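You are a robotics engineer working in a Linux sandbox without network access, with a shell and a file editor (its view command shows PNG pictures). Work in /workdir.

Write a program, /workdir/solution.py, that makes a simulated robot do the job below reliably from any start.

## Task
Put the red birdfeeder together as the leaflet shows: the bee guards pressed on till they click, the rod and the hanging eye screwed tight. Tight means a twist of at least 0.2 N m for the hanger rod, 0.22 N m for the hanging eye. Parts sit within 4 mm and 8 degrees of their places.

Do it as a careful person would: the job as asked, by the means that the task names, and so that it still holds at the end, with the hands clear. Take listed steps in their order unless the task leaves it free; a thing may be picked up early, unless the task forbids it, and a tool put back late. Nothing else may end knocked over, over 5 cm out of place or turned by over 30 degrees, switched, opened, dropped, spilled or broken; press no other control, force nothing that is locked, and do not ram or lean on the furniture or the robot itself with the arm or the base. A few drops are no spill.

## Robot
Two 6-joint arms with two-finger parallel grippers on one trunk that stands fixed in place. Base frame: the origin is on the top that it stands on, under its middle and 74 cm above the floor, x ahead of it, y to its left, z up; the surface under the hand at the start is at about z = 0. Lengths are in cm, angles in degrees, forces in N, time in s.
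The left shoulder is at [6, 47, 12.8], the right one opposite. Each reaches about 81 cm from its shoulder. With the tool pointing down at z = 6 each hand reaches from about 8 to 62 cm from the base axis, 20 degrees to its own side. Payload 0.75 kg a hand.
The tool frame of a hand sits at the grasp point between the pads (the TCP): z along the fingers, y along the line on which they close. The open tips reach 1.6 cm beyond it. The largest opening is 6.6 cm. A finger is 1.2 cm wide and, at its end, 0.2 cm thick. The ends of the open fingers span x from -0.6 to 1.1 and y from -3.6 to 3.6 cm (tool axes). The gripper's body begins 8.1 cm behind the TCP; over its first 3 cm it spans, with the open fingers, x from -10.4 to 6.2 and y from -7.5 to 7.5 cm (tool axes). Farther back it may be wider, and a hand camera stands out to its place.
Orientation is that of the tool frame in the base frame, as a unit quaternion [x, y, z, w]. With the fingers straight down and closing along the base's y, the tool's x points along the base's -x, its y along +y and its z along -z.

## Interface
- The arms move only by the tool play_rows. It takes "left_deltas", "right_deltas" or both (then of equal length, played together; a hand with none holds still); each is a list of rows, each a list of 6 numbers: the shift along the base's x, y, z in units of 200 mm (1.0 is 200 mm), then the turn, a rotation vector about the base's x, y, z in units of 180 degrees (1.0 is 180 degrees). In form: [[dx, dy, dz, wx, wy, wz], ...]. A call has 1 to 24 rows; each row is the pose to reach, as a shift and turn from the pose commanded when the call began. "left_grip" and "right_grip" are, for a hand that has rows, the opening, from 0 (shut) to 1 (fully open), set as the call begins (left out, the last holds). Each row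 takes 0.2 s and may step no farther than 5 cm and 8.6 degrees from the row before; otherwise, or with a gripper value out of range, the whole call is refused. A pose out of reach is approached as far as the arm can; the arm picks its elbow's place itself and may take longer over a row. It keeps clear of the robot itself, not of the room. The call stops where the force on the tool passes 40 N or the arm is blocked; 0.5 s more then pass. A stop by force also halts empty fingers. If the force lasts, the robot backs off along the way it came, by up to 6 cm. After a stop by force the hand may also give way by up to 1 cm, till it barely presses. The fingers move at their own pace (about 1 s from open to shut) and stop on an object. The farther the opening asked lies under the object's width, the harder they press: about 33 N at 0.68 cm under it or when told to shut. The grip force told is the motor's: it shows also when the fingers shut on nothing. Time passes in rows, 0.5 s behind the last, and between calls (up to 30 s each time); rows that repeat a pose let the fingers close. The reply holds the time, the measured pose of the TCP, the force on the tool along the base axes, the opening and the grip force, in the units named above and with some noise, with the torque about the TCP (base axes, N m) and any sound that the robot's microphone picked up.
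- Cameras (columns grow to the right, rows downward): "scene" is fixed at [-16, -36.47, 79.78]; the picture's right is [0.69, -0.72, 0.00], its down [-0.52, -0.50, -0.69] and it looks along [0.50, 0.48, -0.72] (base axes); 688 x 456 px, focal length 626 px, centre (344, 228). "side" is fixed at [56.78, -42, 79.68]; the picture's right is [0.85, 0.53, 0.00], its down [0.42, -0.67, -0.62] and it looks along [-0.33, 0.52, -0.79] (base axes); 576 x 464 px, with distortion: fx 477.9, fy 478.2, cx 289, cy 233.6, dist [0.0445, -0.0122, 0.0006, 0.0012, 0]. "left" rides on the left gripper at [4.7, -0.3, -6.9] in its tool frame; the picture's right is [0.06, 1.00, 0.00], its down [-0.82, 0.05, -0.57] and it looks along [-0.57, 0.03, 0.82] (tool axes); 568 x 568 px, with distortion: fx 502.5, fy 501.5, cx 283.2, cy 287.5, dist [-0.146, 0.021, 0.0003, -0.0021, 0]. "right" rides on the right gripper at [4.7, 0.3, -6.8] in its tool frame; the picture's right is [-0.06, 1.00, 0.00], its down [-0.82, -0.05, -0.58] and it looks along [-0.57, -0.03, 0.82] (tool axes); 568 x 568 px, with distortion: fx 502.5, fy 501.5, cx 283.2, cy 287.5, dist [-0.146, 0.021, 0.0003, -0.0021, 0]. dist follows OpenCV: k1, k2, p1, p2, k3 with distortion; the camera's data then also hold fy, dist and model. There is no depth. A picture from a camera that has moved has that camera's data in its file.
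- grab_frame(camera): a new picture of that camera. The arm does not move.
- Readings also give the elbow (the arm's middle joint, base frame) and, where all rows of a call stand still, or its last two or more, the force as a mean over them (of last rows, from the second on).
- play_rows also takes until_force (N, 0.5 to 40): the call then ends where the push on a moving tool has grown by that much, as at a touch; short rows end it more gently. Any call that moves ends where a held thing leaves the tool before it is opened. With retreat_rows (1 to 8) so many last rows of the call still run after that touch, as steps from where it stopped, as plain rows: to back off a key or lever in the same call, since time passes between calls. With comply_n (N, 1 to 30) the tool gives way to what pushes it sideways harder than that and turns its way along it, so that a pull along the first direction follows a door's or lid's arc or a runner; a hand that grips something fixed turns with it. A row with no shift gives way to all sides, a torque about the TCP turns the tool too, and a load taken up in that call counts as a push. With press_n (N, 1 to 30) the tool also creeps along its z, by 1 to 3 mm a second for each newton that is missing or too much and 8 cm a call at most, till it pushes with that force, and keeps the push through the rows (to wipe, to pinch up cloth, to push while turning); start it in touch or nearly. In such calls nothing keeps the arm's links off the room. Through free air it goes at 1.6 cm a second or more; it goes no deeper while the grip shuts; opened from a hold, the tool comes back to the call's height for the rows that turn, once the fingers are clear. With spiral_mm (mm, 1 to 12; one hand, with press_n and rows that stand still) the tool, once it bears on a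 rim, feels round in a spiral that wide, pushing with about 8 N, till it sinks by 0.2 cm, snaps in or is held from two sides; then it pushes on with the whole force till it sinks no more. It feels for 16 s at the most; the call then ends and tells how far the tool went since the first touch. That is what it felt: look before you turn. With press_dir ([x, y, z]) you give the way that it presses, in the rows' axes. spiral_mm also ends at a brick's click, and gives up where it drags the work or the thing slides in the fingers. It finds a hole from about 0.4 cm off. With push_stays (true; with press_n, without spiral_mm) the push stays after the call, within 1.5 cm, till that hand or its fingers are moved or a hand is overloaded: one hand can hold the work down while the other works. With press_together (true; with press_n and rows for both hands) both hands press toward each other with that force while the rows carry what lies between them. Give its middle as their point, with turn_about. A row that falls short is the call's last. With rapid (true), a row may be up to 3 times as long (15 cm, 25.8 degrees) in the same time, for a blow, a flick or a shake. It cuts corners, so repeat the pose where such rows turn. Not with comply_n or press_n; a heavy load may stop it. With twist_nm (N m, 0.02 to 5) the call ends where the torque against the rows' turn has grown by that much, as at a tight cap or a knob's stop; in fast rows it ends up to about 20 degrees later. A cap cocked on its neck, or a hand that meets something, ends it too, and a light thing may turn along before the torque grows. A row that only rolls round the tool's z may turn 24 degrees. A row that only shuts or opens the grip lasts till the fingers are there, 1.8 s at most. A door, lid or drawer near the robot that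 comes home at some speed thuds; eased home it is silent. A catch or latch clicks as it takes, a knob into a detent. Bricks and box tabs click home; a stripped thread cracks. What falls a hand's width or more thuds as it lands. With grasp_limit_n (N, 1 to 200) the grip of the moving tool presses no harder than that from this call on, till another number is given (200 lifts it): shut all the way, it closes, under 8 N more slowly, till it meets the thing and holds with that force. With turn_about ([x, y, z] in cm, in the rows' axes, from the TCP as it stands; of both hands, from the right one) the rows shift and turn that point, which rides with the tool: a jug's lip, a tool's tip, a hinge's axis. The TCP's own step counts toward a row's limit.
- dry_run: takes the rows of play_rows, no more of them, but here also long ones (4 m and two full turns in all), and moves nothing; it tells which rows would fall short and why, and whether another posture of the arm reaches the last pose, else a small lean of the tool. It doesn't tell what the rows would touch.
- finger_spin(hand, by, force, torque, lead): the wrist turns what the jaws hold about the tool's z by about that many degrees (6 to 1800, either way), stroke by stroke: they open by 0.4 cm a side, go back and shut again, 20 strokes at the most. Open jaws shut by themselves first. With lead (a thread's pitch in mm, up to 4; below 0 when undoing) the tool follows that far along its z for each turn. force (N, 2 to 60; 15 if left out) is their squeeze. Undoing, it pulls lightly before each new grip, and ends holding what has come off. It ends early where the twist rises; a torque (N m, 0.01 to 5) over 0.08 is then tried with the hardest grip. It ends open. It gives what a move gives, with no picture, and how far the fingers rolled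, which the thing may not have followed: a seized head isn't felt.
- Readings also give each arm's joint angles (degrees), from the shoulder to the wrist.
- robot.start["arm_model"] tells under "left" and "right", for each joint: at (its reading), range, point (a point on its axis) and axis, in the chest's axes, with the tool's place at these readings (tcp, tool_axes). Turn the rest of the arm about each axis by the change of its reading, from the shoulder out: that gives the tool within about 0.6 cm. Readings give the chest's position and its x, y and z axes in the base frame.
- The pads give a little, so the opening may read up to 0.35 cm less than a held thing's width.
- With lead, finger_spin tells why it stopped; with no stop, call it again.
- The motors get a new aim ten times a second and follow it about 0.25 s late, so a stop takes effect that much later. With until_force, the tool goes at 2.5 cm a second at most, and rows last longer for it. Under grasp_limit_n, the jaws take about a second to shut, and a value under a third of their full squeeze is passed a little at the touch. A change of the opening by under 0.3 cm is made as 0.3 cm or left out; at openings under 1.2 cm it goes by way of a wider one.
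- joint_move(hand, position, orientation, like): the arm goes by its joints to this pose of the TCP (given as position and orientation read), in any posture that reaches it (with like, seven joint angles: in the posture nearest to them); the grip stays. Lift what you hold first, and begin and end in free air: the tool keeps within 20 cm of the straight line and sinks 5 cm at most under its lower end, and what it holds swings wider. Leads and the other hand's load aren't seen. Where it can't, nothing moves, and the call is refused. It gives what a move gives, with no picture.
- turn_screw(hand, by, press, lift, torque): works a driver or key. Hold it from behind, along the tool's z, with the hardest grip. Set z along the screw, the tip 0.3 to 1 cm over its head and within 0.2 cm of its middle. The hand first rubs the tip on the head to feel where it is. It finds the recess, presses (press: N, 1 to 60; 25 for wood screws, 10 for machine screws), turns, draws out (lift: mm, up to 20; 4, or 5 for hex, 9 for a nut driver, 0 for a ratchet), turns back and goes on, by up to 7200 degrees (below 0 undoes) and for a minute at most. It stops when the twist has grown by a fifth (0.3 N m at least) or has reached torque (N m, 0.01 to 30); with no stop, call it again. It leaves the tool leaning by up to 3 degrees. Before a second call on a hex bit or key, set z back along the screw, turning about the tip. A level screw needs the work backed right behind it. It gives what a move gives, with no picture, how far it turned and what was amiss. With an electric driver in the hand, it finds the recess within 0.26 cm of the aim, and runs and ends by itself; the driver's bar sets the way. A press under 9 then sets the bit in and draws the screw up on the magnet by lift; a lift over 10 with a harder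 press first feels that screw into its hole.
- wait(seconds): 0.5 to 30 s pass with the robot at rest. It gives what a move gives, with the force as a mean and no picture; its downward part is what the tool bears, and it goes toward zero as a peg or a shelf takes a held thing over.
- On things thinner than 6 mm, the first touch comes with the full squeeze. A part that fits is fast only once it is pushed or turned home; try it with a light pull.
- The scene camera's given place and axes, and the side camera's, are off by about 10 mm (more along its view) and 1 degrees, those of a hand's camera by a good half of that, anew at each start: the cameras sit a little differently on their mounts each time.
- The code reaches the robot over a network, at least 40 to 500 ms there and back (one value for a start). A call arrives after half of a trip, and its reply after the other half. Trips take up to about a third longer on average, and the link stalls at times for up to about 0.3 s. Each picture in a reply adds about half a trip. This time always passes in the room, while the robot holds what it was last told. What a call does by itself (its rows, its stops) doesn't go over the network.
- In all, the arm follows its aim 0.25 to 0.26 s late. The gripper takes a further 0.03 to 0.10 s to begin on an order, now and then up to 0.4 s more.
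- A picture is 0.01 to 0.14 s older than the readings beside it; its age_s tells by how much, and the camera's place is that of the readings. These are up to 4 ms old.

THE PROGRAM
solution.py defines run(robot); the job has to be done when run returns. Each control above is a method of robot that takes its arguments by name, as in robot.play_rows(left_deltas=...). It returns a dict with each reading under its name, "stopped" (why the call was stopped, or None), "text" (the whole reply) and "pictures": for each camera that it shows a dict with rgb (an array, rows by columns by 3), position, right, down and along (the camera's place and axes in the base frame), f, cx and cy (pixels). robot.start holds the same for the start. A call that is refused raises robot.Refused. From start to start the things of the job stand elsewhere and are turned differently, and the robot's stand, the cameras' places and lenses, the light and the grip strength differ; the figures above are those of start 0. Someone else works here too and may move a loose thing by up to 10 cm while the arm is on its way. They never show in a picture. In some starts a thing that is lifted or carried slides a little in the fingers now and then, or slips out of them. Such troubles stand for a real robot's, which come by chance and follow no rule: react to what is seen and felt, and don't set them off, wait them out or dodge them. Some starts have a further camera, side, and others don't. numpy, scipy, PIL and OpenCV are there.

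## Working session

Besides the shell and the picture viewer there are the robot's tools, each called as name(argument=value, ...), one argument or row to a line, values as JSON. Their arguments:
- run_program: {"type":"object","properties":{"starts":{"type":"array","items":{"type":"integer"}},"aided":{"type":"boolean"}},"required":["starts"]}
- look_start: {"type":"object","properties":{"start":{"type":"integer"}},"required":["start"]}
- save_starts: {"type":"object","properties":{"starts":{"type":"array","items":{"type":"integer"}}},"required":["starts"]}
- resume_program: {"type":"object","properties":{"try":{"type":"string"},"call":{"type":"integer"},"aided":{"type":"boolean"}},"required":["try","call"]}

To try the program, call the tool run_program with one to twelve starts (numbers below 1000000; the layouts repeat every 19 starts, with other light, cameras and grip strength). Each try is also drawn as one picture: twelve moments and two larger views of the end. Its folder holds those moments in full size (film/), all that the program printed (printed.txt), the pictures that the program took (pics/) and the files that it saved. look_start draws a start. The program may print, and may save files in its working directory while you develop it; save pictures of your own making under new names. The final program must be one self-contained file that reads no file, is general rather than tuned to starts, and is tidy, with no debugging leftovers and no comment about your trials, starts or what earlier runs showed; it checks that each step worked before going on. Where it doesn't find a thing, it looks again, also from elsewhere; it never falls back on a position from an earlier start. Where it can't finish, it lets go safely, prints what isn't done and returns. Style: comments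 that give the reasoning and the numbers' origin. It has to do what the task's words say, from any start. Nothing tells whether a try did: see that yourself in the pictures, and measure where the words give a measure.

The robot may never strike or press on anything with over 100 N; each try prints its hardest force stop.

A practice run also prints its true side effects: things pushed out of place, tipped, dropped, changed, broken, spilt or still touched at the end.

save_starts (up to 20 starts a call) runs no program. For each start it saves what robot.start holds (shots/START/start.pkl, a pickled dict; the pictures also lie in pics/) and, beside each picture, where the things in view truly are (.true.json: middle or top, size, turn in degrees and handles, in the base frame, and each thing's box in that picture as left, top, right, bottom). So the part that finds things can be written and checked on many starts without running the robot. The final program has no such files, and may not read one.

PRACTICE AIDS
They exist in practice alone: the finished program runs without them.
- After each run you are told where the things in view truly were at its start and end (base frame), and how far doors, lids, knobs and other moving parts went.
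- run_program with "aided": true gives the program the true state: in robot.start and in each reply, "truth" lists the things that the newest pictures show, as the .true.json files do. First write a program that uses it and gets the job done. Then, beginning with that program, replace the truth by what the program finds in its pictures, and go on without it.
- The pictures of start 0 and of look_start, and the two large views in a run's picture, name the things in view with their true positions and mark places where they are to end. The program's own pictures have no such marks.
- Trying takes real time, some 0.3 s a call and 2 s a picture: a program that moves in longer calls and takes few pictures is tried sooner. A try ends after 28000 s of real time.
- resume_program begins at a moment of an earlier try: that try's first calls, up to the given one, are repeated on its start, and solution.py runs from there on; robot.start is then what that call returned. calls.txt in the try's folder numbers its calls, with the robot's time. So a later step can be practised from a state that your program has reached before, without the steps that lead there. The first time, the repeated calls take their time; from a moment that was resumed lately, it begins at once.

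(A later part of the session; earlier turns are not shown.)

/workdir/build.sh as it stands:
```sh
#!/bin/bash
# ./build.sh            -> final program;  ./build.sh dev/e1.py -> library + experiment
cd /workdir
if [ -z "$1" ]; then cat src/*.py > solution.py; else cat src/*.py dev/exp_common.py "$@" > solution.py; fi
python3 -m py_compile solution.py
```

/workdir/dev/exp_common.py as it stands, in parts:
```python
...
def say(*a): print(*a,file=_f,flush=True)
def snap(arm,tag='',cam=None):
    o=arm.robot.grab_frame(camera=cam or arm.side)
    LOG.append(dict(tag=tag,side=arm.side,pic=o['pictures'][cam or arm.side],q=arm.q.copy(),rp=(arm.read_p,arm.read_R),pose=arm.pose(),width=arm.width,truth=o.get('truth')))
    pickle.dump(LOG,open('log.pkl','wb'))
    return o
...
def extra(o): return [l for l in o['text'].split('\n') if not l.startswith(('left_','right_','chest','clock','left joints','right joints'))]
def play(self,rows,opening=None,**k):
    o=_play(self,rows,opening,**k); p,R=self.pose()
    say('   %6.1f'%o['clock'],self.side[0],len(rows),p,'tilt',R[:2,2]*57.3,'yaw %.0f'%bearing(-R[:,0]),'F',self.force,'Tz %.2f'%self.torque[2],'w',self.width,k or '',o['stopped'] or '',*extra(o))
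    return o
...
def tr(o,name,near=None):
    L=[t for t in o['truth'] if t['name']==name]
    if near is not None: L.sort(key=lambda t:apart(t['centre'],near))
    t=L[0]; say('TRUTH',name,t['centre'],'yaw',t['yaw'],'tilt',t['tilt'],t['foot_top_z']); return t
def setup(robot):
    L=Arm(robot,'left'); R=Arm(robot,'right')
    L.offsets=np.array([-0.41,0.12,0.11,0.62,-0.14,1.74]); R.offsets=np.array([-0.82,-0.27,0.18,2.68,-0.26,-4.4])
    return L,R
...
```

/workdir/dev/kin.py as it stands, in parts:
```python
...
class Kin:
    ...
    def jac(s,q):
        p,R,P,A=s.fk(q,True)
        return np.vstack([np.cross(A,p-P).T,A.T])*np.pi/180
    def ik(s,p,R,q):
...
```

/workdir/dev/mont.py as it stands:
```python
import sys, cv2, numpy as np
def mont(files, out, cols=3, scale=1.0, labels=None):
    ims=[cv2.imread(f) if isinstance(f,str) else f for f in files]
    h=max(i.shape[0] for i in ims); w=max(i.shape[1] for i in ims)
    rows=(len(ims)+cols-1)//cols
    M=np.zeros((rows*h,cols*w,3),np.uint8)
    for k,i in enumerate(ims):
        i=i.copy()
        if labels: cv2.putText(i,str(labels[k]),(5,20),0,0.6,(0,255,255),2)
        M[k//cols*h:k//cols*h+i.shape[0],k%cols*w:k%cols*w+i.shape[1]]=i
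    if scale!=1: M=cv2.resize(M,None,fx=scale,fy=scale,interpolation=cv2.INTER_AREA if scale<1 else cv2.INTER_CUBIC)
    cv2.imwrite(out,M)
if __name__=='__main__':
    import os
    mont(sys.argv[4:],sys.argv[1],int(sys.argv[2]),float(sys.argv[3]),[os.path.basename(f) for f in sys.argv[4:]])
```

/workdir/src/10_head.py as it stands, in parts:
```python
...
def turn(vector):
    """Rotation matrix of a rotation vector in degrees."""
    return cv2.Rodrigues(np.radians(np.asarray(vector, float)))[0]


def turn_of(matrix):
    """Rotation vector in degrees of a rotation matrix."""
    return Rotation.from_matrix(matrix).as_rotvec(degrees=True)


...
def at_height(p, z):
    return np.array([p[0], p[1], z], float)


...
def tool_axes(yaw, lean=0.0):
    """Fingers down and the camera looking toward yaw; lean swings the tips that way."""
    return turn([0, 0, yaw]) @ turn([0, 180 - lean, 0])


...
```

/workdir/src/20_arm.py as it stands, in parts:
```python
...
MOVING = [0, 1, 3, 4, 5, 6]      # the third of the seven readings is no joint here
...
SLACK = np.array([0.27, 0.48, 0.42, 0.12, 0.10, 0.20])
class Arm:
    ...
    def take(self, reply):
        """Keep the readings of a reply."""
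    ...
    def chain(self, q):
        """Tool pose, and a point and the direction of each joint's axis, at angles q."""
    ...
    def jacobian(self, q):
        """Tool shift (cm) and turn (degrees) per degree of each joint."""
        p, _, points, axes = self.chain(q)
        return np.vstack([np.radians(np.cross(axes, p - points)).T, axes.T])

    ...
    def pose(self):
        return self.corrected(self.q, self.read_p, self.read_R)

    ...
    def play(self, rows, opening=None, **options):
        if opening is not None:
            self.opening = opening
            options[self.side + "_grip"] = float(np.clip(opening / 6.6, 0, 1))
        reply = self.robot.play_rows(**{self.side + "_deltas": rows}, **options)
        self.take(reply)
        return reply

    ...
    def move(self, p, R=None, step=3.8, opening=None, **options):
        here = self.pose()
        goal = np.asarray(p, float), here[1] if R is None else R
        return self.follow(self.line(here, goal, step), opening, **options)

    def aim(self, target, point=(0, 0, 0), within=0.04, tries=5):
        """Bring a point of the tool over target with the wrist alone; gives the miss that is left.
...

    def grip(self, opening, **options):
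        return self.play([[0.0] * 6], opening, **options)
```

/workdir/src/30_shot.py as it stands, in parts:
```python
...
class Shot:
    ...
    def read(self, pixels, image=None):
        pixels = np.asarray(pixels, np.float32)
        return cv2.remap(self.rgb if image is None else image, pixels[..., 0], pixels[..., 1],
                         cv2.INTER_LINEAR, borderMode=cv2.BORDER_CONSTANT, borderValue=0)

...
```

```bash
cd /workdir; cut -c1-330 runs/008*/log.txt | grep -v '^\(left\|right\|chest\)'
```

```text
      2.7 r 1 [ 27.9  -25.27  20.18] tilt [ 0.36 -0.01] yaw 30 F [3.  1.3 0. ] Tz 0.00 w 6.6  
      5.1 l 8 [32.51 40.14 15.47] tilt [-0.12 -0.33] yaw 0 F [ 1.8 -1.   0.3] Tz -0.01 w 6.6  
      6.3 l 2 [34.89 43.92 11.74] tilt [-0.49 -0.55] yaw -0 F [-0.1  0.1  1.8] Tz 0.03 w 4.5  
      7.7 l 3 [35.15 43.4   4.23] tilt [ 0.2  -0.02] yaw -0 F [0.1 0.  0.6] Tz -0.05 w 4.5  
      8.7 l 1 [34.88 43.64  4.06] tilt [-0.47  1.03] yaw -1 F [-0.1  0.5  1.1] Tz -0.02 w 4.5  
      9.6 l 1 [34.93 43.64  4.05] tilt [-0.24  1.02] yaw -1 F [-0.1  0.2  1.4] Tz -0.01 w 4.5  
     10.6 l 1 [35.04 43.78  4.04] tilt [-0.    1.48] yaw -1 F [0.7 0.8 1. ] Tz 0.01 w 4.5  
     11.6 l 1 [34.97 43.72  4.02] tilt [-0.12  1.25] yaw -1 F [0.  0.2 0.5] Tz -0.05 w 4.5  
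     12.6 l 1 [35.05 43.7   3.3 ] tilt [-0.01  1.14] yaw -1 F [ 0.3 -0.7  0.3] Tz -0.03 w 4.5  
     14.0 l 1 [35.06 43.62  3.26] tilt [-0.01  1.03] yaw -1 F [ 0.5 -0.8  6.8] Tz -0.03 w 2.91  
held off [0.06 0.02 3.26]
     15.4 l 3 [34.98 43.85 11.7 ] tilt [0.31 0.01] yaw 0 F [-0.1 -0.2 -2.7] Tz -0.06 w 2.91  
TRUTH feeder cover [34.9, 43.8, 9.9] yaw 92.0 tilt 1 [8.3, 11.5]
     18.0 l 7 [28.29 20.04 12.17] tilt [-0.3   0.23] yaw -40 F [-1.2  1.6 -1.4] Tz 0.03 w 2.91  
     19.0 l 1 [28.25 19.86 10.67] tilt [-0.05 -0.09] yaw -40 F [0.  0.4 0. ] Tz -0.08 w 2.91  
     20.0 l 1 [27.99 19.69 10.53] tilt [-0.2  -0.15] yaw -40 F [ 0.4 -1.   0.3] Tz 0.02 w 2.91  
     21.1 l 1 [28.11 19.76 10.33] tilt [-0.04  0.27] yaw -40 F [ 0.  -0.6  0.4] Tz 0.00 w 2.91  
     22.0 l 1 [28.1  19.77 10.25] tilt [0.03 0.13] yaw -40 F [0.  0.5 0.4] Tz 0.04 w 2.91  
     23.0 l 1 [28.1  19.77 10.25] tilt [0.03 0.13] yaw -40 F [0.3 0.3 0.7] Tz 0.01 w 2.91  
     24.0 l 1 [28.14 19.73 10.24] tilt [0.24 0.05] yaw -40 F [-0.3  0.2 -0.6] Tz 0.02 w 2.91  
TRUTH feeder cover [28.0, 19.8, 8.4] yaw 51.0 tilt 1 [6.8, 10.0]
     27.7 l 12 [28.18 19.76  5.87] tilt [ 0.45 -0.11] yaw -40 F [-1.8  0.3  0. ] Tz 0.03 w 2.91 {'until_force': 6} stopped in row 12 (left hand): the force on the tool changed by as much as was asked; the commanded pose now lies on the row's line, as far along as the tool got stopped in row 12 (left hand): the force on the tool 
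TRUTH feeder cover [28.0, 19.8, 4.1] yaw 52.0 tilt 0 [2.6, 5.5]
TRUTH nectar dish [28.1, 19.8, 3.4] yaw -5.0 tilt 0 [0.0, 6.9]
     28.8 l 1 [28.02 19.93  5.87] tilt [-0.01  0.3 ] yaw -40 F [-0.6  0.2  0.6] Tz 0.00 w 4.5  
     30.2 l 3 [28.62 19.57 14.25] tilt [ 0.45 -0.67] yaw -40 F [-0.3  0.4 -1.5] Tz 0.02 w 4.5  
TRUTH feeder cover [28.0, 19.8, 4.1] yaw 52.0 tilt 0 [2.6, 5.5]
TRUTH nectar dish [28.1, 19.8, 3.4] yaw -5.0 tilt 0 [0.0, 6.9]
peg [26.29 15.1   0.  ]
     32.4 l 5 [20.    4.16 13.91] tilt [0.08 0.16] yaw -60 F [-1.2  3.9 -0.5] Tz 0.05 w 4.5  
     33.9 l 1 [19.98  4.11 12.04] tilt [-0.02  0.22] yaw -60 F [-0.3 -0.3  1.5] Tz -0.01 w 5.02  
     35.3 l 3 [19.61  4.2   2.8 ] tilt [0.04 0.24] yaw -60 F [ 0.3 -0.8  0.5] Tz -0.04 w 5.02  
     36.3 l 1 [19.78  4.18  2.58] tilt [ 0.63 -0.11] yaw -60 F [ 0.1 -0.4  0.5] Tz -0.04 w 5.02  
     37.3 l 1 [19.92  4.03  2.57] tilt [ 0.87 -0.39] yaw -60 F [ 0.8 -0.3  0. ] Tz -0.06 w 5.02  
     38.3 l 1 [20.    4.05  2.2 ] tilt [ 1.22 -0.46] yaw -60 F [-0.6 -0.7  1.3] Tz -0.05 w 5.02  
     39.7 l 1 [19.95  4.08  2.09] tilt [ 1.17 -0.56] yaw -60 F [0.4 0.1 5.7] Tz -0.01 w 3.3  
held off [ 0.08 -0.06  2.09]
     41.0 l 3 [19.96  3.75 11.62] tilt [-0.07  0.12] yaw -60 F [-0.2 -0.7 -1.5] Tz 0.00 w 3.3  
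TRUTH feeder flower [19.8, 3.8, 10.2] yaw -106.0 tilt 1 [9.5, 10.9]
     43.7 l 7 [26.41 15.34 12.49] tilt [-1.65 -0.04] yaw -111 F [ 1.6 -2.8  0.2] Tz 0.01 w 3.3  
     44.7 l 1 [26.07 15.08 10.8 ] tilt [-0.15  0.02] yaw -112 F [0.1 0.7 0.8] Tz -0.02 w 3.3  
     46.1 l 1 [26.26 15.23  7.97] tilt [ 0.15 -0.19] yaw -111 F [-0.2 -0.2  0.7] Tz -0.02 w 3.3  
     47.0 l 1 [26.34 15.05  7.79] tilt [ 0.32 -0.63] yaw -111 F [-0.5  0.1  0.4] Tz -0.04 w 3.3  
     48.0 l 1 [26.34 15.07  7.75] tilt [ 0.32 -0.63] yaw -111 F [0.5 0.3 0.5] Tz -0.03 w 3.3  
     49.0 l 1 [26.26 15.03  7.75] tilt [ 0.06 -0.66] yaw -111 F [-0.5  0.8  0.2] Tz -0.07 w 3.3  
     50.0 l 1 [26.34 15.02  7.69] tilt [ 0.22 -0.69] yaw -110 F [-0.2 -0.9  1. ] Tz -0.03 w 3.3  
TRUTH feeder flower [26.3, 15.0, 6.3] yaw -156.0 tilt 0 [5.6, 6.9]
     51.9 l 6 [26.29 15.2   6.89] tilt [ 0.16 -0.18] yaw -111 F [ 0.5 -1.2 -1.8] Tz 0.01 w 3.3 {'until_force': 6} stopped in row 4 (left hand): the force on the tool changed by as much as was asked; the commanded pose now lies on the row's line, as far along as the tool got stopped in row 4 (left hand): the force on the tool cha
TRUTH feeder flower [26.2, 15.2, 5.5] yaw -156.0 tilt 1 [4.8, 6.2]
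     53.5 l 1 [26.16 15.35  6.93] tilt [-0.26  0.23] yaw -110 F [-0.5 -0.5 -0.9] Tz 0.01 w 4.29  
     54.7 l 2 [26.7  14.64 12.49] tilt [ 0.5  -0.78] yaw -111 F [-0.3  0.9 -1.6] Tz 0.04 w 4.29  
TRUTH feeder flower [26.1, 15.3, 4.5] yaw -151.0 tilt 0 [3.8, 5.1]
TRUTH nectar dish [28.1, 19.8, 3.4] yaw -5.0 tilt 0 [0.0, 6.9]
     57.4 l 7 [31.28  5.56 13.94] tilt [0.74 0.85] yaw -60 F [-2.9  2.5 -1. ] Tz 0.00 w 4.29  
     58.9 l 1 [31.29  5.69 11.86] tilt [0.13 0.27] yaw -60 F [-0.3 -0.5  1.2] Tz 0.02 w 2.99  
     60.2 l 3 [31.16  6.15  3.53] tilt [0.05 0.1 ] yaw -60 F [-0.4 -0.1  1.2] Tz 0.02 w 2.99  
     61.2 l 1 [31.35  5.81  3.24] tilt [ 0.23 -1.2 ] yaw -60 F [-1.3  1.5  0.9] Tz 0.02 w 2.99  
     62.2 l 1 [31.36  5.82  3.18] tilt [ 0.13 -1.14] yaw -60 F [-3.5  3.6 -0.4] Tz 0.04 w 2.99  
     63.2 l 1 [31.47  5.63  3.18] tilt [ 0.35 -1.67] yaw -60 F [-1.9  2.6  0.5] Tz 0.00 w 2.99  
     64.2 l 1 [31.49  5.75  3.2 ] tilt [ 0.42 -1.31] yaw -60 F [-1.2  1.9  1.4] Tz 0.03 w 2.99  
     65.2 l 1 [31.39  5.79  3.21] tilt [ 0.13 -1.14] yaw -60 F [-1.7  2.9  0.1] Tz -0.05 w 2.99  
     66.2 l 1 [31.54  5.47  2.68] tilt [ 0.45 -1.73] yaw -60 F [0.  0.8 1.1] Tz -0.08 w 2.99  
     67.5 l 1 [31.42  5.44  2.54] tilt [ 0.2 -1.7] yaw -60 F [-1.2  2.8  1.6] Tz -0.02 w 1.35  
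held off [0.3  0.15 2.53]
     68.9 l 3 [31.69  5.11 11.71] tilt [ 0.04 -0.34] yaw -60 F [ 0.4  0.1 -2.3] Tz -0.02 w 1.35  
TRUTH bee guard [31.4, 5.3, 10.1] yaw -107.0 tilt 1 [9.2, 11.0]
     71.6 l 7 [26.39 15.15 12.74] tilt [-1.24 -0.03] yaw -111 F [ 1.5 -2.7  0.2] Tz 0.03 w 1.35  
     72.5 l 1 [26.1  15.18 11.09] tilt [ 0.13 -0.62] yaw -111 F [0.3 0.9 1. ] Tz -0.02 w 1.35  
     74.0 l 1 [26.25 15.21  8.33] tilt [0.08 0.32] yaw -111 F [ 0.  -0.2  0.5] Tz -0.05 w 1.35  
     75.0 l 1 [26.01 14.89  8.17] tilt [-0.67 -0.6 ] yaw -111 F [ 0.9 -0.1  0.6] Tz -0.04 w 1.35  
     75.9 l 1 [26.01 14.9   8.09] tilt [-0.51 -0.63] yaw -111 F [ 1.3 -1.   1.3] Tz -0.01 w 1.35  
     76.9 l 1 [26.04 15.01  8.05] tilt [-0.48 -0.48] yaw -111 F [ 0.1 -0.9  0.5] Tz 0.01 w 1.35  
     77.9 l 1 [26.01 14.97  8.04] tilt [-0.64 -0.45] yaw -111 F [-0.6  1.2  0.2] Tz -0.02 w 1.35  
     78.9 l 1 [26.05 14.92  8.03] tilt [-0.51 -0.64] yaw -111 F [-1.1  1.1  1. ] Tz -0.01 w 1.35  
TRUTH bee guard [26.0, 15.2, 6.3] yaw -158.0 tilt 1 [5.4, 7.1]
     80.7 l 6 [26.15 14.79  7.93] tilt [-0.41 -0.98] yaw -111 F [-0.2  0.2  1.1] Tz -0.02 w 1.35 {'until_force': 6} stopped in row 3 (left hand): the force on the tool changed by as much as was asked; the commanded pose now lies on the row's line, as far along as the tool got stopped in row 3 (left hand): the force on the tool c
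TRUTH bee guard [26.1, 15.0, 6.2] yaw -157.0 tilt 1 [5.3, 7.1]
     83.5 l 8 [26.23 14.67  7.9 ] tilt [ 0.26 -1.77] yaw -111 F [-2.6  4.3 15.2] Tz 0.03 w 1.35 {'press_n': 15} 
TRUTH bee guard [26.3, 14.9, 6.2] yaw -157.0 tilt 1 [5.3, 7.1]
     85.9 l 8 [26.04 14.    7.15] tilt [ 0.65 -3.16] yaw -111 F [-5.2  3.4 26.6] Tz -0.02 w 1.35 {'press_n': 28}  heard: snap
TRUTH bee guard [26.1, 14.2, 5.4] yaw -156.0 tilt 5 [4.5, 6.4]
     88.3 l 1 [26.15 14.08  7.24] tilt [ 0.38 -3.36] yaw -111 F [-0.7  0.1  0.1] Tz 0.03 w 2.34  
     89.5 l 2 [26.46 15.66 10.16] tilt [-0.38  2.21] yaw -111 F [-0.5 -0.2 -1.4] Tz 0.04 w 2.34  
TRUTH bee guard [26.2, 14.9, 5.5] yaw -157.0 tilt 0 [4.6, 6.3]
TRUTH nectar dish [28.0, 19.5, 3.4] yaw -4.0 tilt 0 [0.0, 6.9]
     93.4 l 13 [35.23 24.88 21.87] tilt [0.14 1.44] yaw -20 F [ 0.7 -0.3 -2. ] Tz -0.05 w 2.34  
     95.1 l 4 [46.43 28.9  16.68] tilt [-0.25 -0.07] yaw -19 F [-3.4 -0.1 -0.8] Tz 0.03 w 3.54  
     96.5 l 3 [46.55 28.26  8.82] tilt [-0.02 -0.09] yaw -20 F [ 0.  -0.7  1.2] Tz 0.02 w 3.54  
     97.6 l 1 [46.74 28.6   8.61] tilt [0.65 0.95] yaw -21 F [1.1 0.  0.5] Tz 0.02 w 3.54  
     98.6 l 1 [46.79 28.58  7.72] tilt [0.66 0.95] yaw -21 F [-0.6 -0.5  1.5] Tz 0.02 w 3.54  
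    100.0 l 1 [46.82 28.65  7.69] tilt [0.7  1.18] yaw -21 F [ 0.5 -0.7  3.9] Tz -0.02 w 1.66  
held off [ 0.03 -0.23  7.68]
    101.4 l 3 [47.43 28.61 16.8 ] tilt [-0.36 -0.06] yaw -20 F [ 0.  -1.2 -2.1] Tz -0.03 w 1.66  
TRUTH hanger rod [47.3, 28.5, 14.7] yaw 56.0 tilt 2 [9.2, 20.3]
    103.8 l 6 [27.63 20.2  17.88] tilt [ 0.09 -0.36] yaw -50 F [ 2.4 -2.9 -0.2] Tz -0.02 w 1.66  
    104.8 l 1 [28.03 19.82 15.03] tilt [-0.01 -0.04] yaw -50 F [0.6 0.5 0.8] Tz -0.03 w 1.66  
    105.8 l 1 [28.2  19.87 14.72] tilt [0.29 0.32] yaw -50 F [-0.8  0.5 -1.1] Tz -0.04 w 1.66  
    106.8 l 1 [28.22 19.89 14.65] tilt [0.19 0.37] yaw -50 F [-1.2  1.4 -0.6] Tz -0.01 w 1.66  
    107.8 l 1 [28.23 19.88 14.6 ] tilt [0.13 0.52] yaw -50 F [-2.2  1.6  0.3] Tz -0.01 w 1.66  
    108.7 l 1 [28.24 19.87 14.6 ] tilt [0.13 0.52] yaw -50 F [-2.   1.6 -0.2] Tz -0.02 w 1.66  
TRUTH hanger rod [28.2, 19.9, 12.4] yaw 26.0 tilt 1 [6.8, 17.9]
    110.5 l 6 [28.45 19.62 14.58] tilt [ 0.71 -0.13] yaw -50 F [0.  0.2 1.9] Tz 0.03 w 1.66 {'until_force': 6} stopped in row 3 (left hand): the force on the tool changed by as much as was asked; the commanded pose now lies on the row's line, as far along as the tool got stopped in row 3 (left hand): the force on the tool change
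TRUTH hanger rod [28.3, 19.7, 12.4] yaw 26.0 tilt 3 [6.8, 18.0]
clock: 131.4
fingers rolled: 150.0
strokes: 2
stopped: the grip shut on nothing
TRUTH hanger rod [37.2, 20.6, 3.1] yaw -67.0 tilt 122 [-1.4, 7.6]
TRUTH nectar dish [28.0, 19.5, 3.4] yaw -4.0 tilt 0 [0.0, 6.9]
```

```bash
cd /workdir
cd dev; python3 - <<'E'
from lib import *
V=pickle.load(open('../runs/008_start0/log.pkl','rb'))
print([(i,v['tag']) for i,v in enumerate(V)])
ids=[0,1,2,3,4,5,7,8,9,12,13,14]
mont([V[i]['pic']['rgb'][...,::-1] for i in ids],'out/a.png',4,0.85,ids)
# joint stiffness from the step test
import kin
am,LOG=pickle.load(open('../runs/004_start0/log.pkl','rb')); K=kin.Kin({'arm_model':am},'left')
T=[];D=[]
for tag,side,p,R,o in LOG:
    q=np.array(o['left_joint angles'])[MOVING]; qc=K.ik(p,R,q); J=K.jac(q)*180/np.pi
    T.append(J[:3].T@np.array(o['left_ft_force'])/100+J[3:].T@np.array(o['left_ft_torque'])); D.append(qc-q)
T=np.array(T);D=np.array(D)
for j in range(6): print(j,np.polyfit(D[:,j],T[:,j],1),np.corrcoef(D[:,j],T[:,j])[0,1],D[:,j].std())
E
grep -n "" ../runs/008_start0/calls.txt | sed -n '56,95p' | cut -d: -f2 | tr '\n' ';'
```

```text
[(0, 'heldcover'), (1, 'covover'), (2, 'covon'), (3, 'held'), (4, 'over'), (5, 'over'), (6, 'on'), (7, 'placed'), (8, 'held'), (9, 'over'), (10, 'over'), (11, 'on'), (12, 'placed'), (13, 'heldrod'), (14, 'over'), (15, 'on'), (16, 'spun')]
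0 [-0.2   0.04] -0.24962722789921726 0.25238511549591774
1 [0.02 0.08] 0.029501448334831863 0.5063840484708114
2 [-1.58 -1.37] -0.8467636178901525 0.4407884868143671
3 [-0.22  0.02] -0.04964354649204263 0.024605068687766265
4 [ 1.33 -0.43] 0.4460539755636421 0.1628806688818838
5 [-0.12  0.  ] -0.7820394980943256 0.2711247208067197
56 65.2 s play_rows;57 66.2 s play_rows;58 67.5 s play_rows;59 68.9 s play_rows;60 69.2 s grab_frame;61 71.6 s play_rows;62 72.5 s play_rows;63 72.8 s grab_frame;64 74.0 s play_rows;65 75.0 s play_rows;66 75.9 s play_rows;67 76.9 s play_rows;68 77.9 s play_rows;69 78.9 s play_rows;70 79.2 s grab_frame;71 80.7 s play_rows;72 81.0 s grab_frame;73 83.5 s play_rows;74 85.9 s play_rows;75 88.3 s play_rows;76 89.5 s play_rows;77 89.8 s grab_frame;78 93.4 s play_rows;79 95.1 s play_rows;80 96.5 s play_rows;81 97.6 s play_rows;82 98.6 s play_rows;83 100.0 s play_rows;84 101.4 s play_rows;85 101.7 s grab_frame;86 103.8 s play_rows;87 104.8 s play_rows;88 105.8 s play_rows;89 106.8 s play_rows;90 107.8 s play_rows;91 108.7 s play_rows;92 109.0 s grab_frame;93 110.5 s play_rows;94 110.8 s grab_frame;95 131.4 s finger_spin;
```

View /workdir/dev/out/a.png

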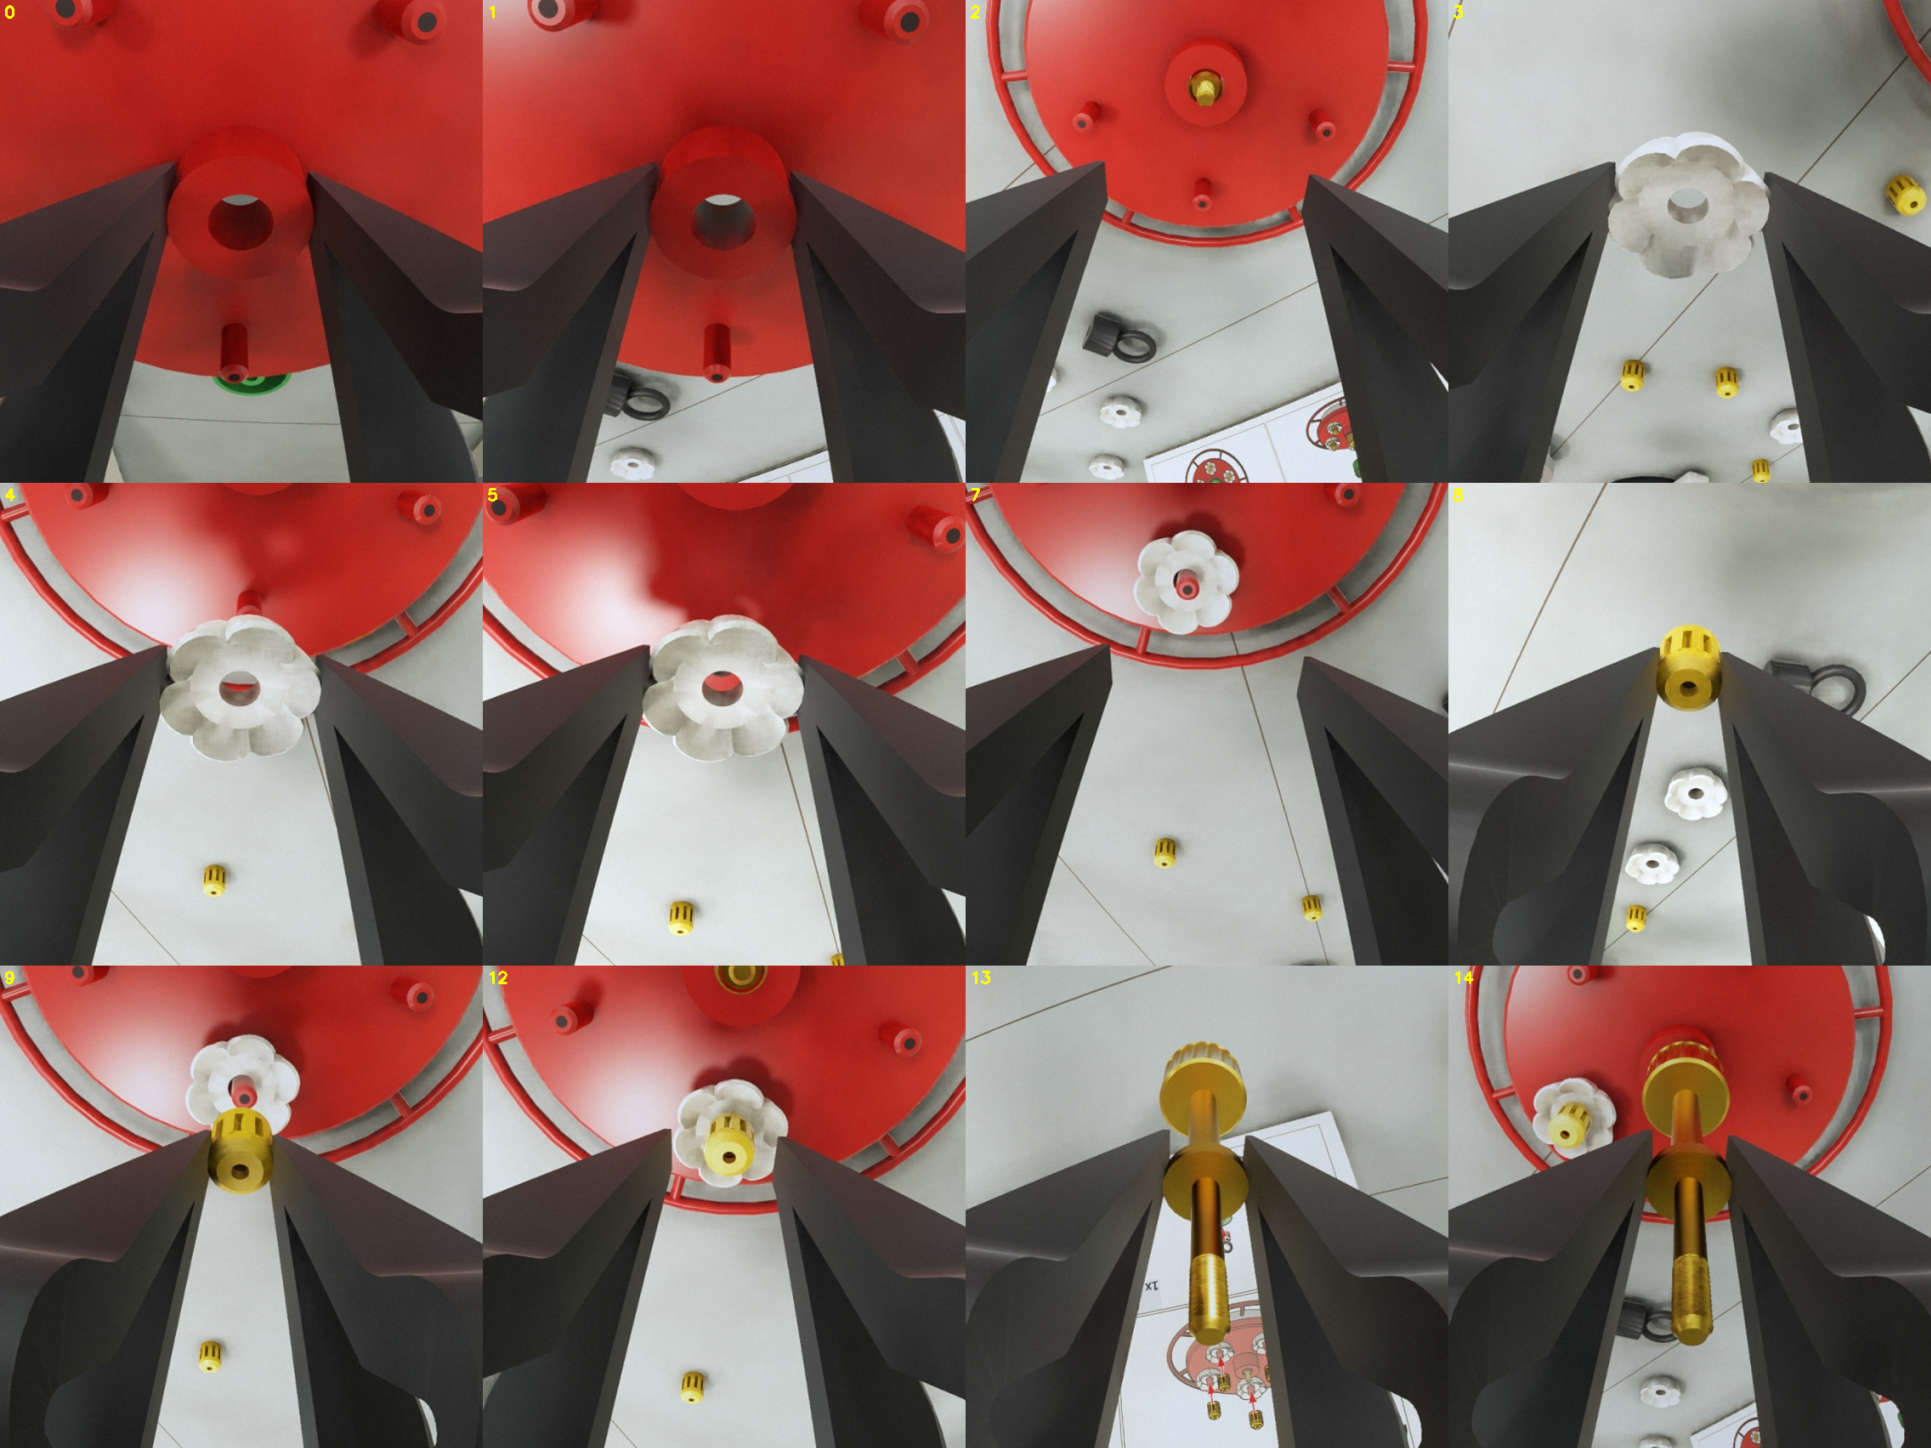

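```bash
cd /workdir; python3 - <<'E'
s=open('src/20_arm.py').read()
s=s.replace('''    def grip(self''','''    def nudge(self, changes, **options):
        """Rows that change the commanded joint angles by each of changes in turn."""
        p0, R0 = self.chain(self.q)[:2]
        poses = [self.chain(self.q + change)[:2] for change in changes]
        return self.play([np.r_[(p - p0) / 20, turn_of(R @ R0.T) / 180].tolist() for p, R in poses], **options)

    def sink(self, depth, step=0.5, **options):
        """Go down by the shoulder alone: one sliding joint gives a clean arc, three give a zigzag."""
        change = np.zeros(6)
        change[1] = -depth / self.jacobian(self.q)[2, 1]
        slack = np.zeros(6)
        slack[1] = (np.sign(change[1]) - self.trail[1]) * SLACK[1]
        self.trail[1] = np.sign(change[1])
        n = int(abs(depth) / step) + 1
        return self.nudge([slack + change * k / n for k in range(1, n + 1)], **options)

    def grip(self''')
open('src/20_arm.py','w').write(s)
s=open('dev/exp_common.py').read()
s=s.replace("k or '',o['stopped'] or '',*extra(o))","k or '',*[e[:150] for e in extra(o)])")
open('dev/exp_common.py','w').write(s)
E
cat > dev/e3.py <<'E'
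def roll(A,deg,**k):
    z=A.read_R[:,2]; n=int(abs(deg)/23.5)+1
    out=None
    for part in np.array_split(np.arange(n),(n+6)//7):
        out=A.play([[0,0,0]+list(z*deg/n*(i+1)/180) for i in range(len(part))],**k)
        if out['stopped']: break
    say('      J6',A.q[5]); return out
def run(robot):
    L,R=setup(robot); L.trail=np.array([1,1,1,1,1,1.])*0; L.trail[1]=1
    D=np.array([28.02,19.55,0])
    L.move(L.pose()[0]+[0,0,2]); L.move(at_height(D,15.6),tool_axes(-50)); L.sink(0.6); L.aim(D,[0.03,-0.15,7.68]); o=snap(L); tr(o,'hanger rod'); tr(o,'nectar dish')
    o=L.sink(2.5,until_force=6); tr(o,'hanger rod'); snap(L)
    o=L.play([[0]*6]*4,press_n=5); tr(o,'hanger rod')
    for k in range(3):
        o=roll(L,60,press_n=4,twist_nm=0.15); tr(o,'hanger rod'); tr(o,'nectar dish')
        if o['stopped']: break
    snap(L)
    o=robot.finger_spin(hand='left',by=360,force=15,lead=1.0); L.take(o); say(o['clock'],L.pose()[0],extra(o)); tr(o,'hanger rod'); tr(o,'nectar dish'); snap(L,'spun')
E
./build.sh dev/e3.py
```

```text
(no output)
```

resume_program(
  try="runs/008_start0",
  call=92,
  aided=true,
)

```text
start 0: the program ran to its end; ended at 179 s after 18 calls; force stops 0; side effects: none; picture: runs/009_start0/film.png
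truly, at the start (base frame, cm): nectar dish middle [28.1, 19.8, 3.4], turned -5.0 degrees; feeder cover middle [35.0, 43.7, 1.5], turned 90.0 degrees; feeder flower middle [19.9, 4.1, 0.7], turned -106.0 degrees; feeder flower middle [53.5, -11.8, 0.7], turned -121.0 degrees; feeder flower middle [40.1, -12.5, 0.7], turned -47.0 degrees; feeder flower middle [46.6, -3.1, 0.7], turned -19.0 degrees; feeder flower middle [38.8, -5.3, 0.7], turned -101.0 degrees; ant moat middle [51.4, 45.4, 1.3], turned 118.0 degrees; bee guard middle [31.4, 5.7, 0.9], turned -106.0 degrees; bee guard middle [18.1, -3.0, 0.9], turned -1.0 degrees; bee guard middle [26.8, -13.6, 0.9], turned -170.0 degrees; bee guard middle [42.7, -19.5, 0.9], turned 169.0 degrees; bee guard middle [32.5, -10.8, 0.9], turned -152.0 degrees; hanger rod middle [46.8, 28.6, 5.5], turned 54.0 degrees; hanging eye middle [39.7, 3.8, 1.2], turned 116.0 degrees; foam sieve middle [24.0, -28.0, 1.4], turned -90.0 degrees
truly, at the end (base frame, cm): nectar dish middle [28.7, 19.4, 3.4], turned -77.0 degrees; feeder cover middle [28.8, 19.4, 4.1], turned -21.0 degrees; feeder flower middle [23.9, 19.7, 4.5], turned 138.0 degrees; feeder flower middle [53.5, -11.8, 0.7], turned -121.0 degrees; feeder flower middle [40.1, -12.5, 0.7], turned -47.0 degrees; feeder flower middle [46.6, -3.1, 0.7], turned -19.0 degrees; feeder flower middle [38.8, -5.3, 0.7], turned -101.0 degrees; ant moat middle [51.4, 45.4, 1.3], turned 118.0 degrees; bee guard middle [23.8, 19.7, 5.5], turned 131.0 degrees; bee guard middle [18.1, -3.0, 0.9], turned -1.0 degrees; bee guard middle [26.8, -13.6, 0.9], turned -170.0 degrees; bee guard middle [42.7, -19.5, 0.9], turned 169.0 degrees; bee guard middle [32.5, -10.8, 0.9], turned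 -152.0 degrees; hanger rod middle [28.7, 19.4, 11.5], turned -178.0 degrees; hanging eye middle [39.7, 3.8, 1.2], turned 116.0 degrees; foam sieve middle [24.0, -28.0, 1.4], turned -90.0 degrees
```

```bash
cd /workdir; cut -c1-330 runs/009*/log.txt | grep -v '^\(left\|right\|chest\)'
```

```text
    110.2 l 1 [28.35 19.79 16.36] tilt [0.23 0.47] yaw -50 F [-0.5 -0.3 -4.2] Tz 0.02 w 1.66 
    111.2 l 1 [28.16 19.64 15.75] tilt [0.39 0.02] yaw -50 F [1.1 0.3 0.1] Tz -0.07 w 1.66 
    112.3 l 2 [28.08 19.52 14.99] tilt [-0.4   1.03] yaw -50 F [-0.8  1.3  0.1] Tz -0.04 w 1.66 
    113.3 l 1 [28.11 19.51 14.89] tilt [-0.39  1.03] yaw -50 F [-0.9  2.  -1.5] Tz 0.02 w 1.66 
    114.3 l 1 [28.31 19.56 14.86] tilt [0.06 1.19] yaw -50 F [-0.3 -0.1 -0.9] Tz -0.05 w 1.66 
    115.3 l 1 [28.16 19.46 14.88] tilt [-0.34  0.88] yaw -50 F [-0.7  1.8 -1.3] Tz -0.02 w 1.66 
    116.3 l 1 [28.16 19.44 14.88] tilt [-0.24  0.83] yaw -50 F [-0.5  0.9  0. ] Tz 0.06 w 1.66 
    117.3 l 1 [28.16 19.44 14.87] tilt [-0.24  0.83] yaw -50 F [-0.2  0.2 -0.1] Tz 0.00 w 1.66 
TRUTH hanger rod [28.1, 19.5, 12.6] yaw 26.0 tilt 1 [7.1, 18.2]
TRUTH nectar dish [28.0, 19.5, 3.4] yaw -4.0 tilt 0 [0.0, 6.9]
    119.5 l 6 [28.11 19.55 13.85] tilt [-1.65  2.91] yaw -50 F [-1.6  2.5 -2.9] Tz -0.04 w 1.66 {'until_force': 6} stopped in row 5 (left hand): the force on the tool changed by as much as was asked; the commanded pose now lies on the row's line, as far along as th
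TRUTH hanger rod [28.0, 19.6, 11.6] yaw 26.0 tilt 0 [6.1, 17.1]
    121.5 l 4 [28.13 19.45 13.82] tilt [-1.76  2.96] yaw -50 F [-2.8  2.8  7.1] Tz 0.02 w 1.66 {'press_n': 5}
TRUTH hanger rod [28.0, 19.5, 11.6] yaw 26.0 tilt 0 [6.1, 17.1]
    122.9 l 3 [28.15 19.42 13.78] tilt [-1.91  2.91] yaw -109 F [-3.1  2.1  2.7] Tz 0.05 w 1.66 {'press_n': 4, 'twist_nm': 0.15}
      J6 -59.7
TRUTH hanger rod [28.0, 19.5, 11.6] yaw -34.0 tilt 0 [6.1, 17.1]
TRUTH nectar dish [28.0, 19.5, 3.4] yaw -3.0 tilt 0 [0.0, 6.9]
    124.3 l 3 [28.1  19.42 13.73] tilt [-2.52  3.09] yaw -169 F [-2.3  2.7  4.5] Tz 0.06 w 1.66 {'press_n': 4, 'twist_nm': 0.15}
      J6 -119.9
TRUTH hanger rod [28.0, 19.5, 11.6] yaw -94.0 tilt 0 [6.1, 17.1]
TRUTH nectar dish [28.0, 19.5, 3.4] yaw -3.0 tilt 0 [0.0, 6.9]
    125.6 l 3 [28.12 19.43 13.68] tilt [-3.    3.58] yaw 136 F [-2.5  1.2  2.3] Tz 0.05 w 1.66 {'press_n': 4, 'twist_nm': 0.15} left hand out of reach, approached as far as the arm can: row 3 (row 3: joint 6 at its end (1 is at the shoulder); short by 0.0 cm and 5.0 degrees)
      J6 -174.7
TRUTH hanger rod [28.0, 19.5, 11.5] yaw -148.0 tilt 0 [6.0, 17.1]
TRUTH nectar dish [28.0, 19.5, 3.4] yaw -3.0 tilt 0 [0.0, 6.9]
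178.2 [28.88 19.35 13.23] ['fingers rolled: 360.0', 'strokes: 6']
TRUTH hanger rod [28.7, 19.4, 11.5] yaw -178.0 tilt 0 [6.0, 17.0]
TRUTH nectar dish [28.7, 19.4, 3.4] yaw -77.0 tilt 0 [0.0, 6.9]
```

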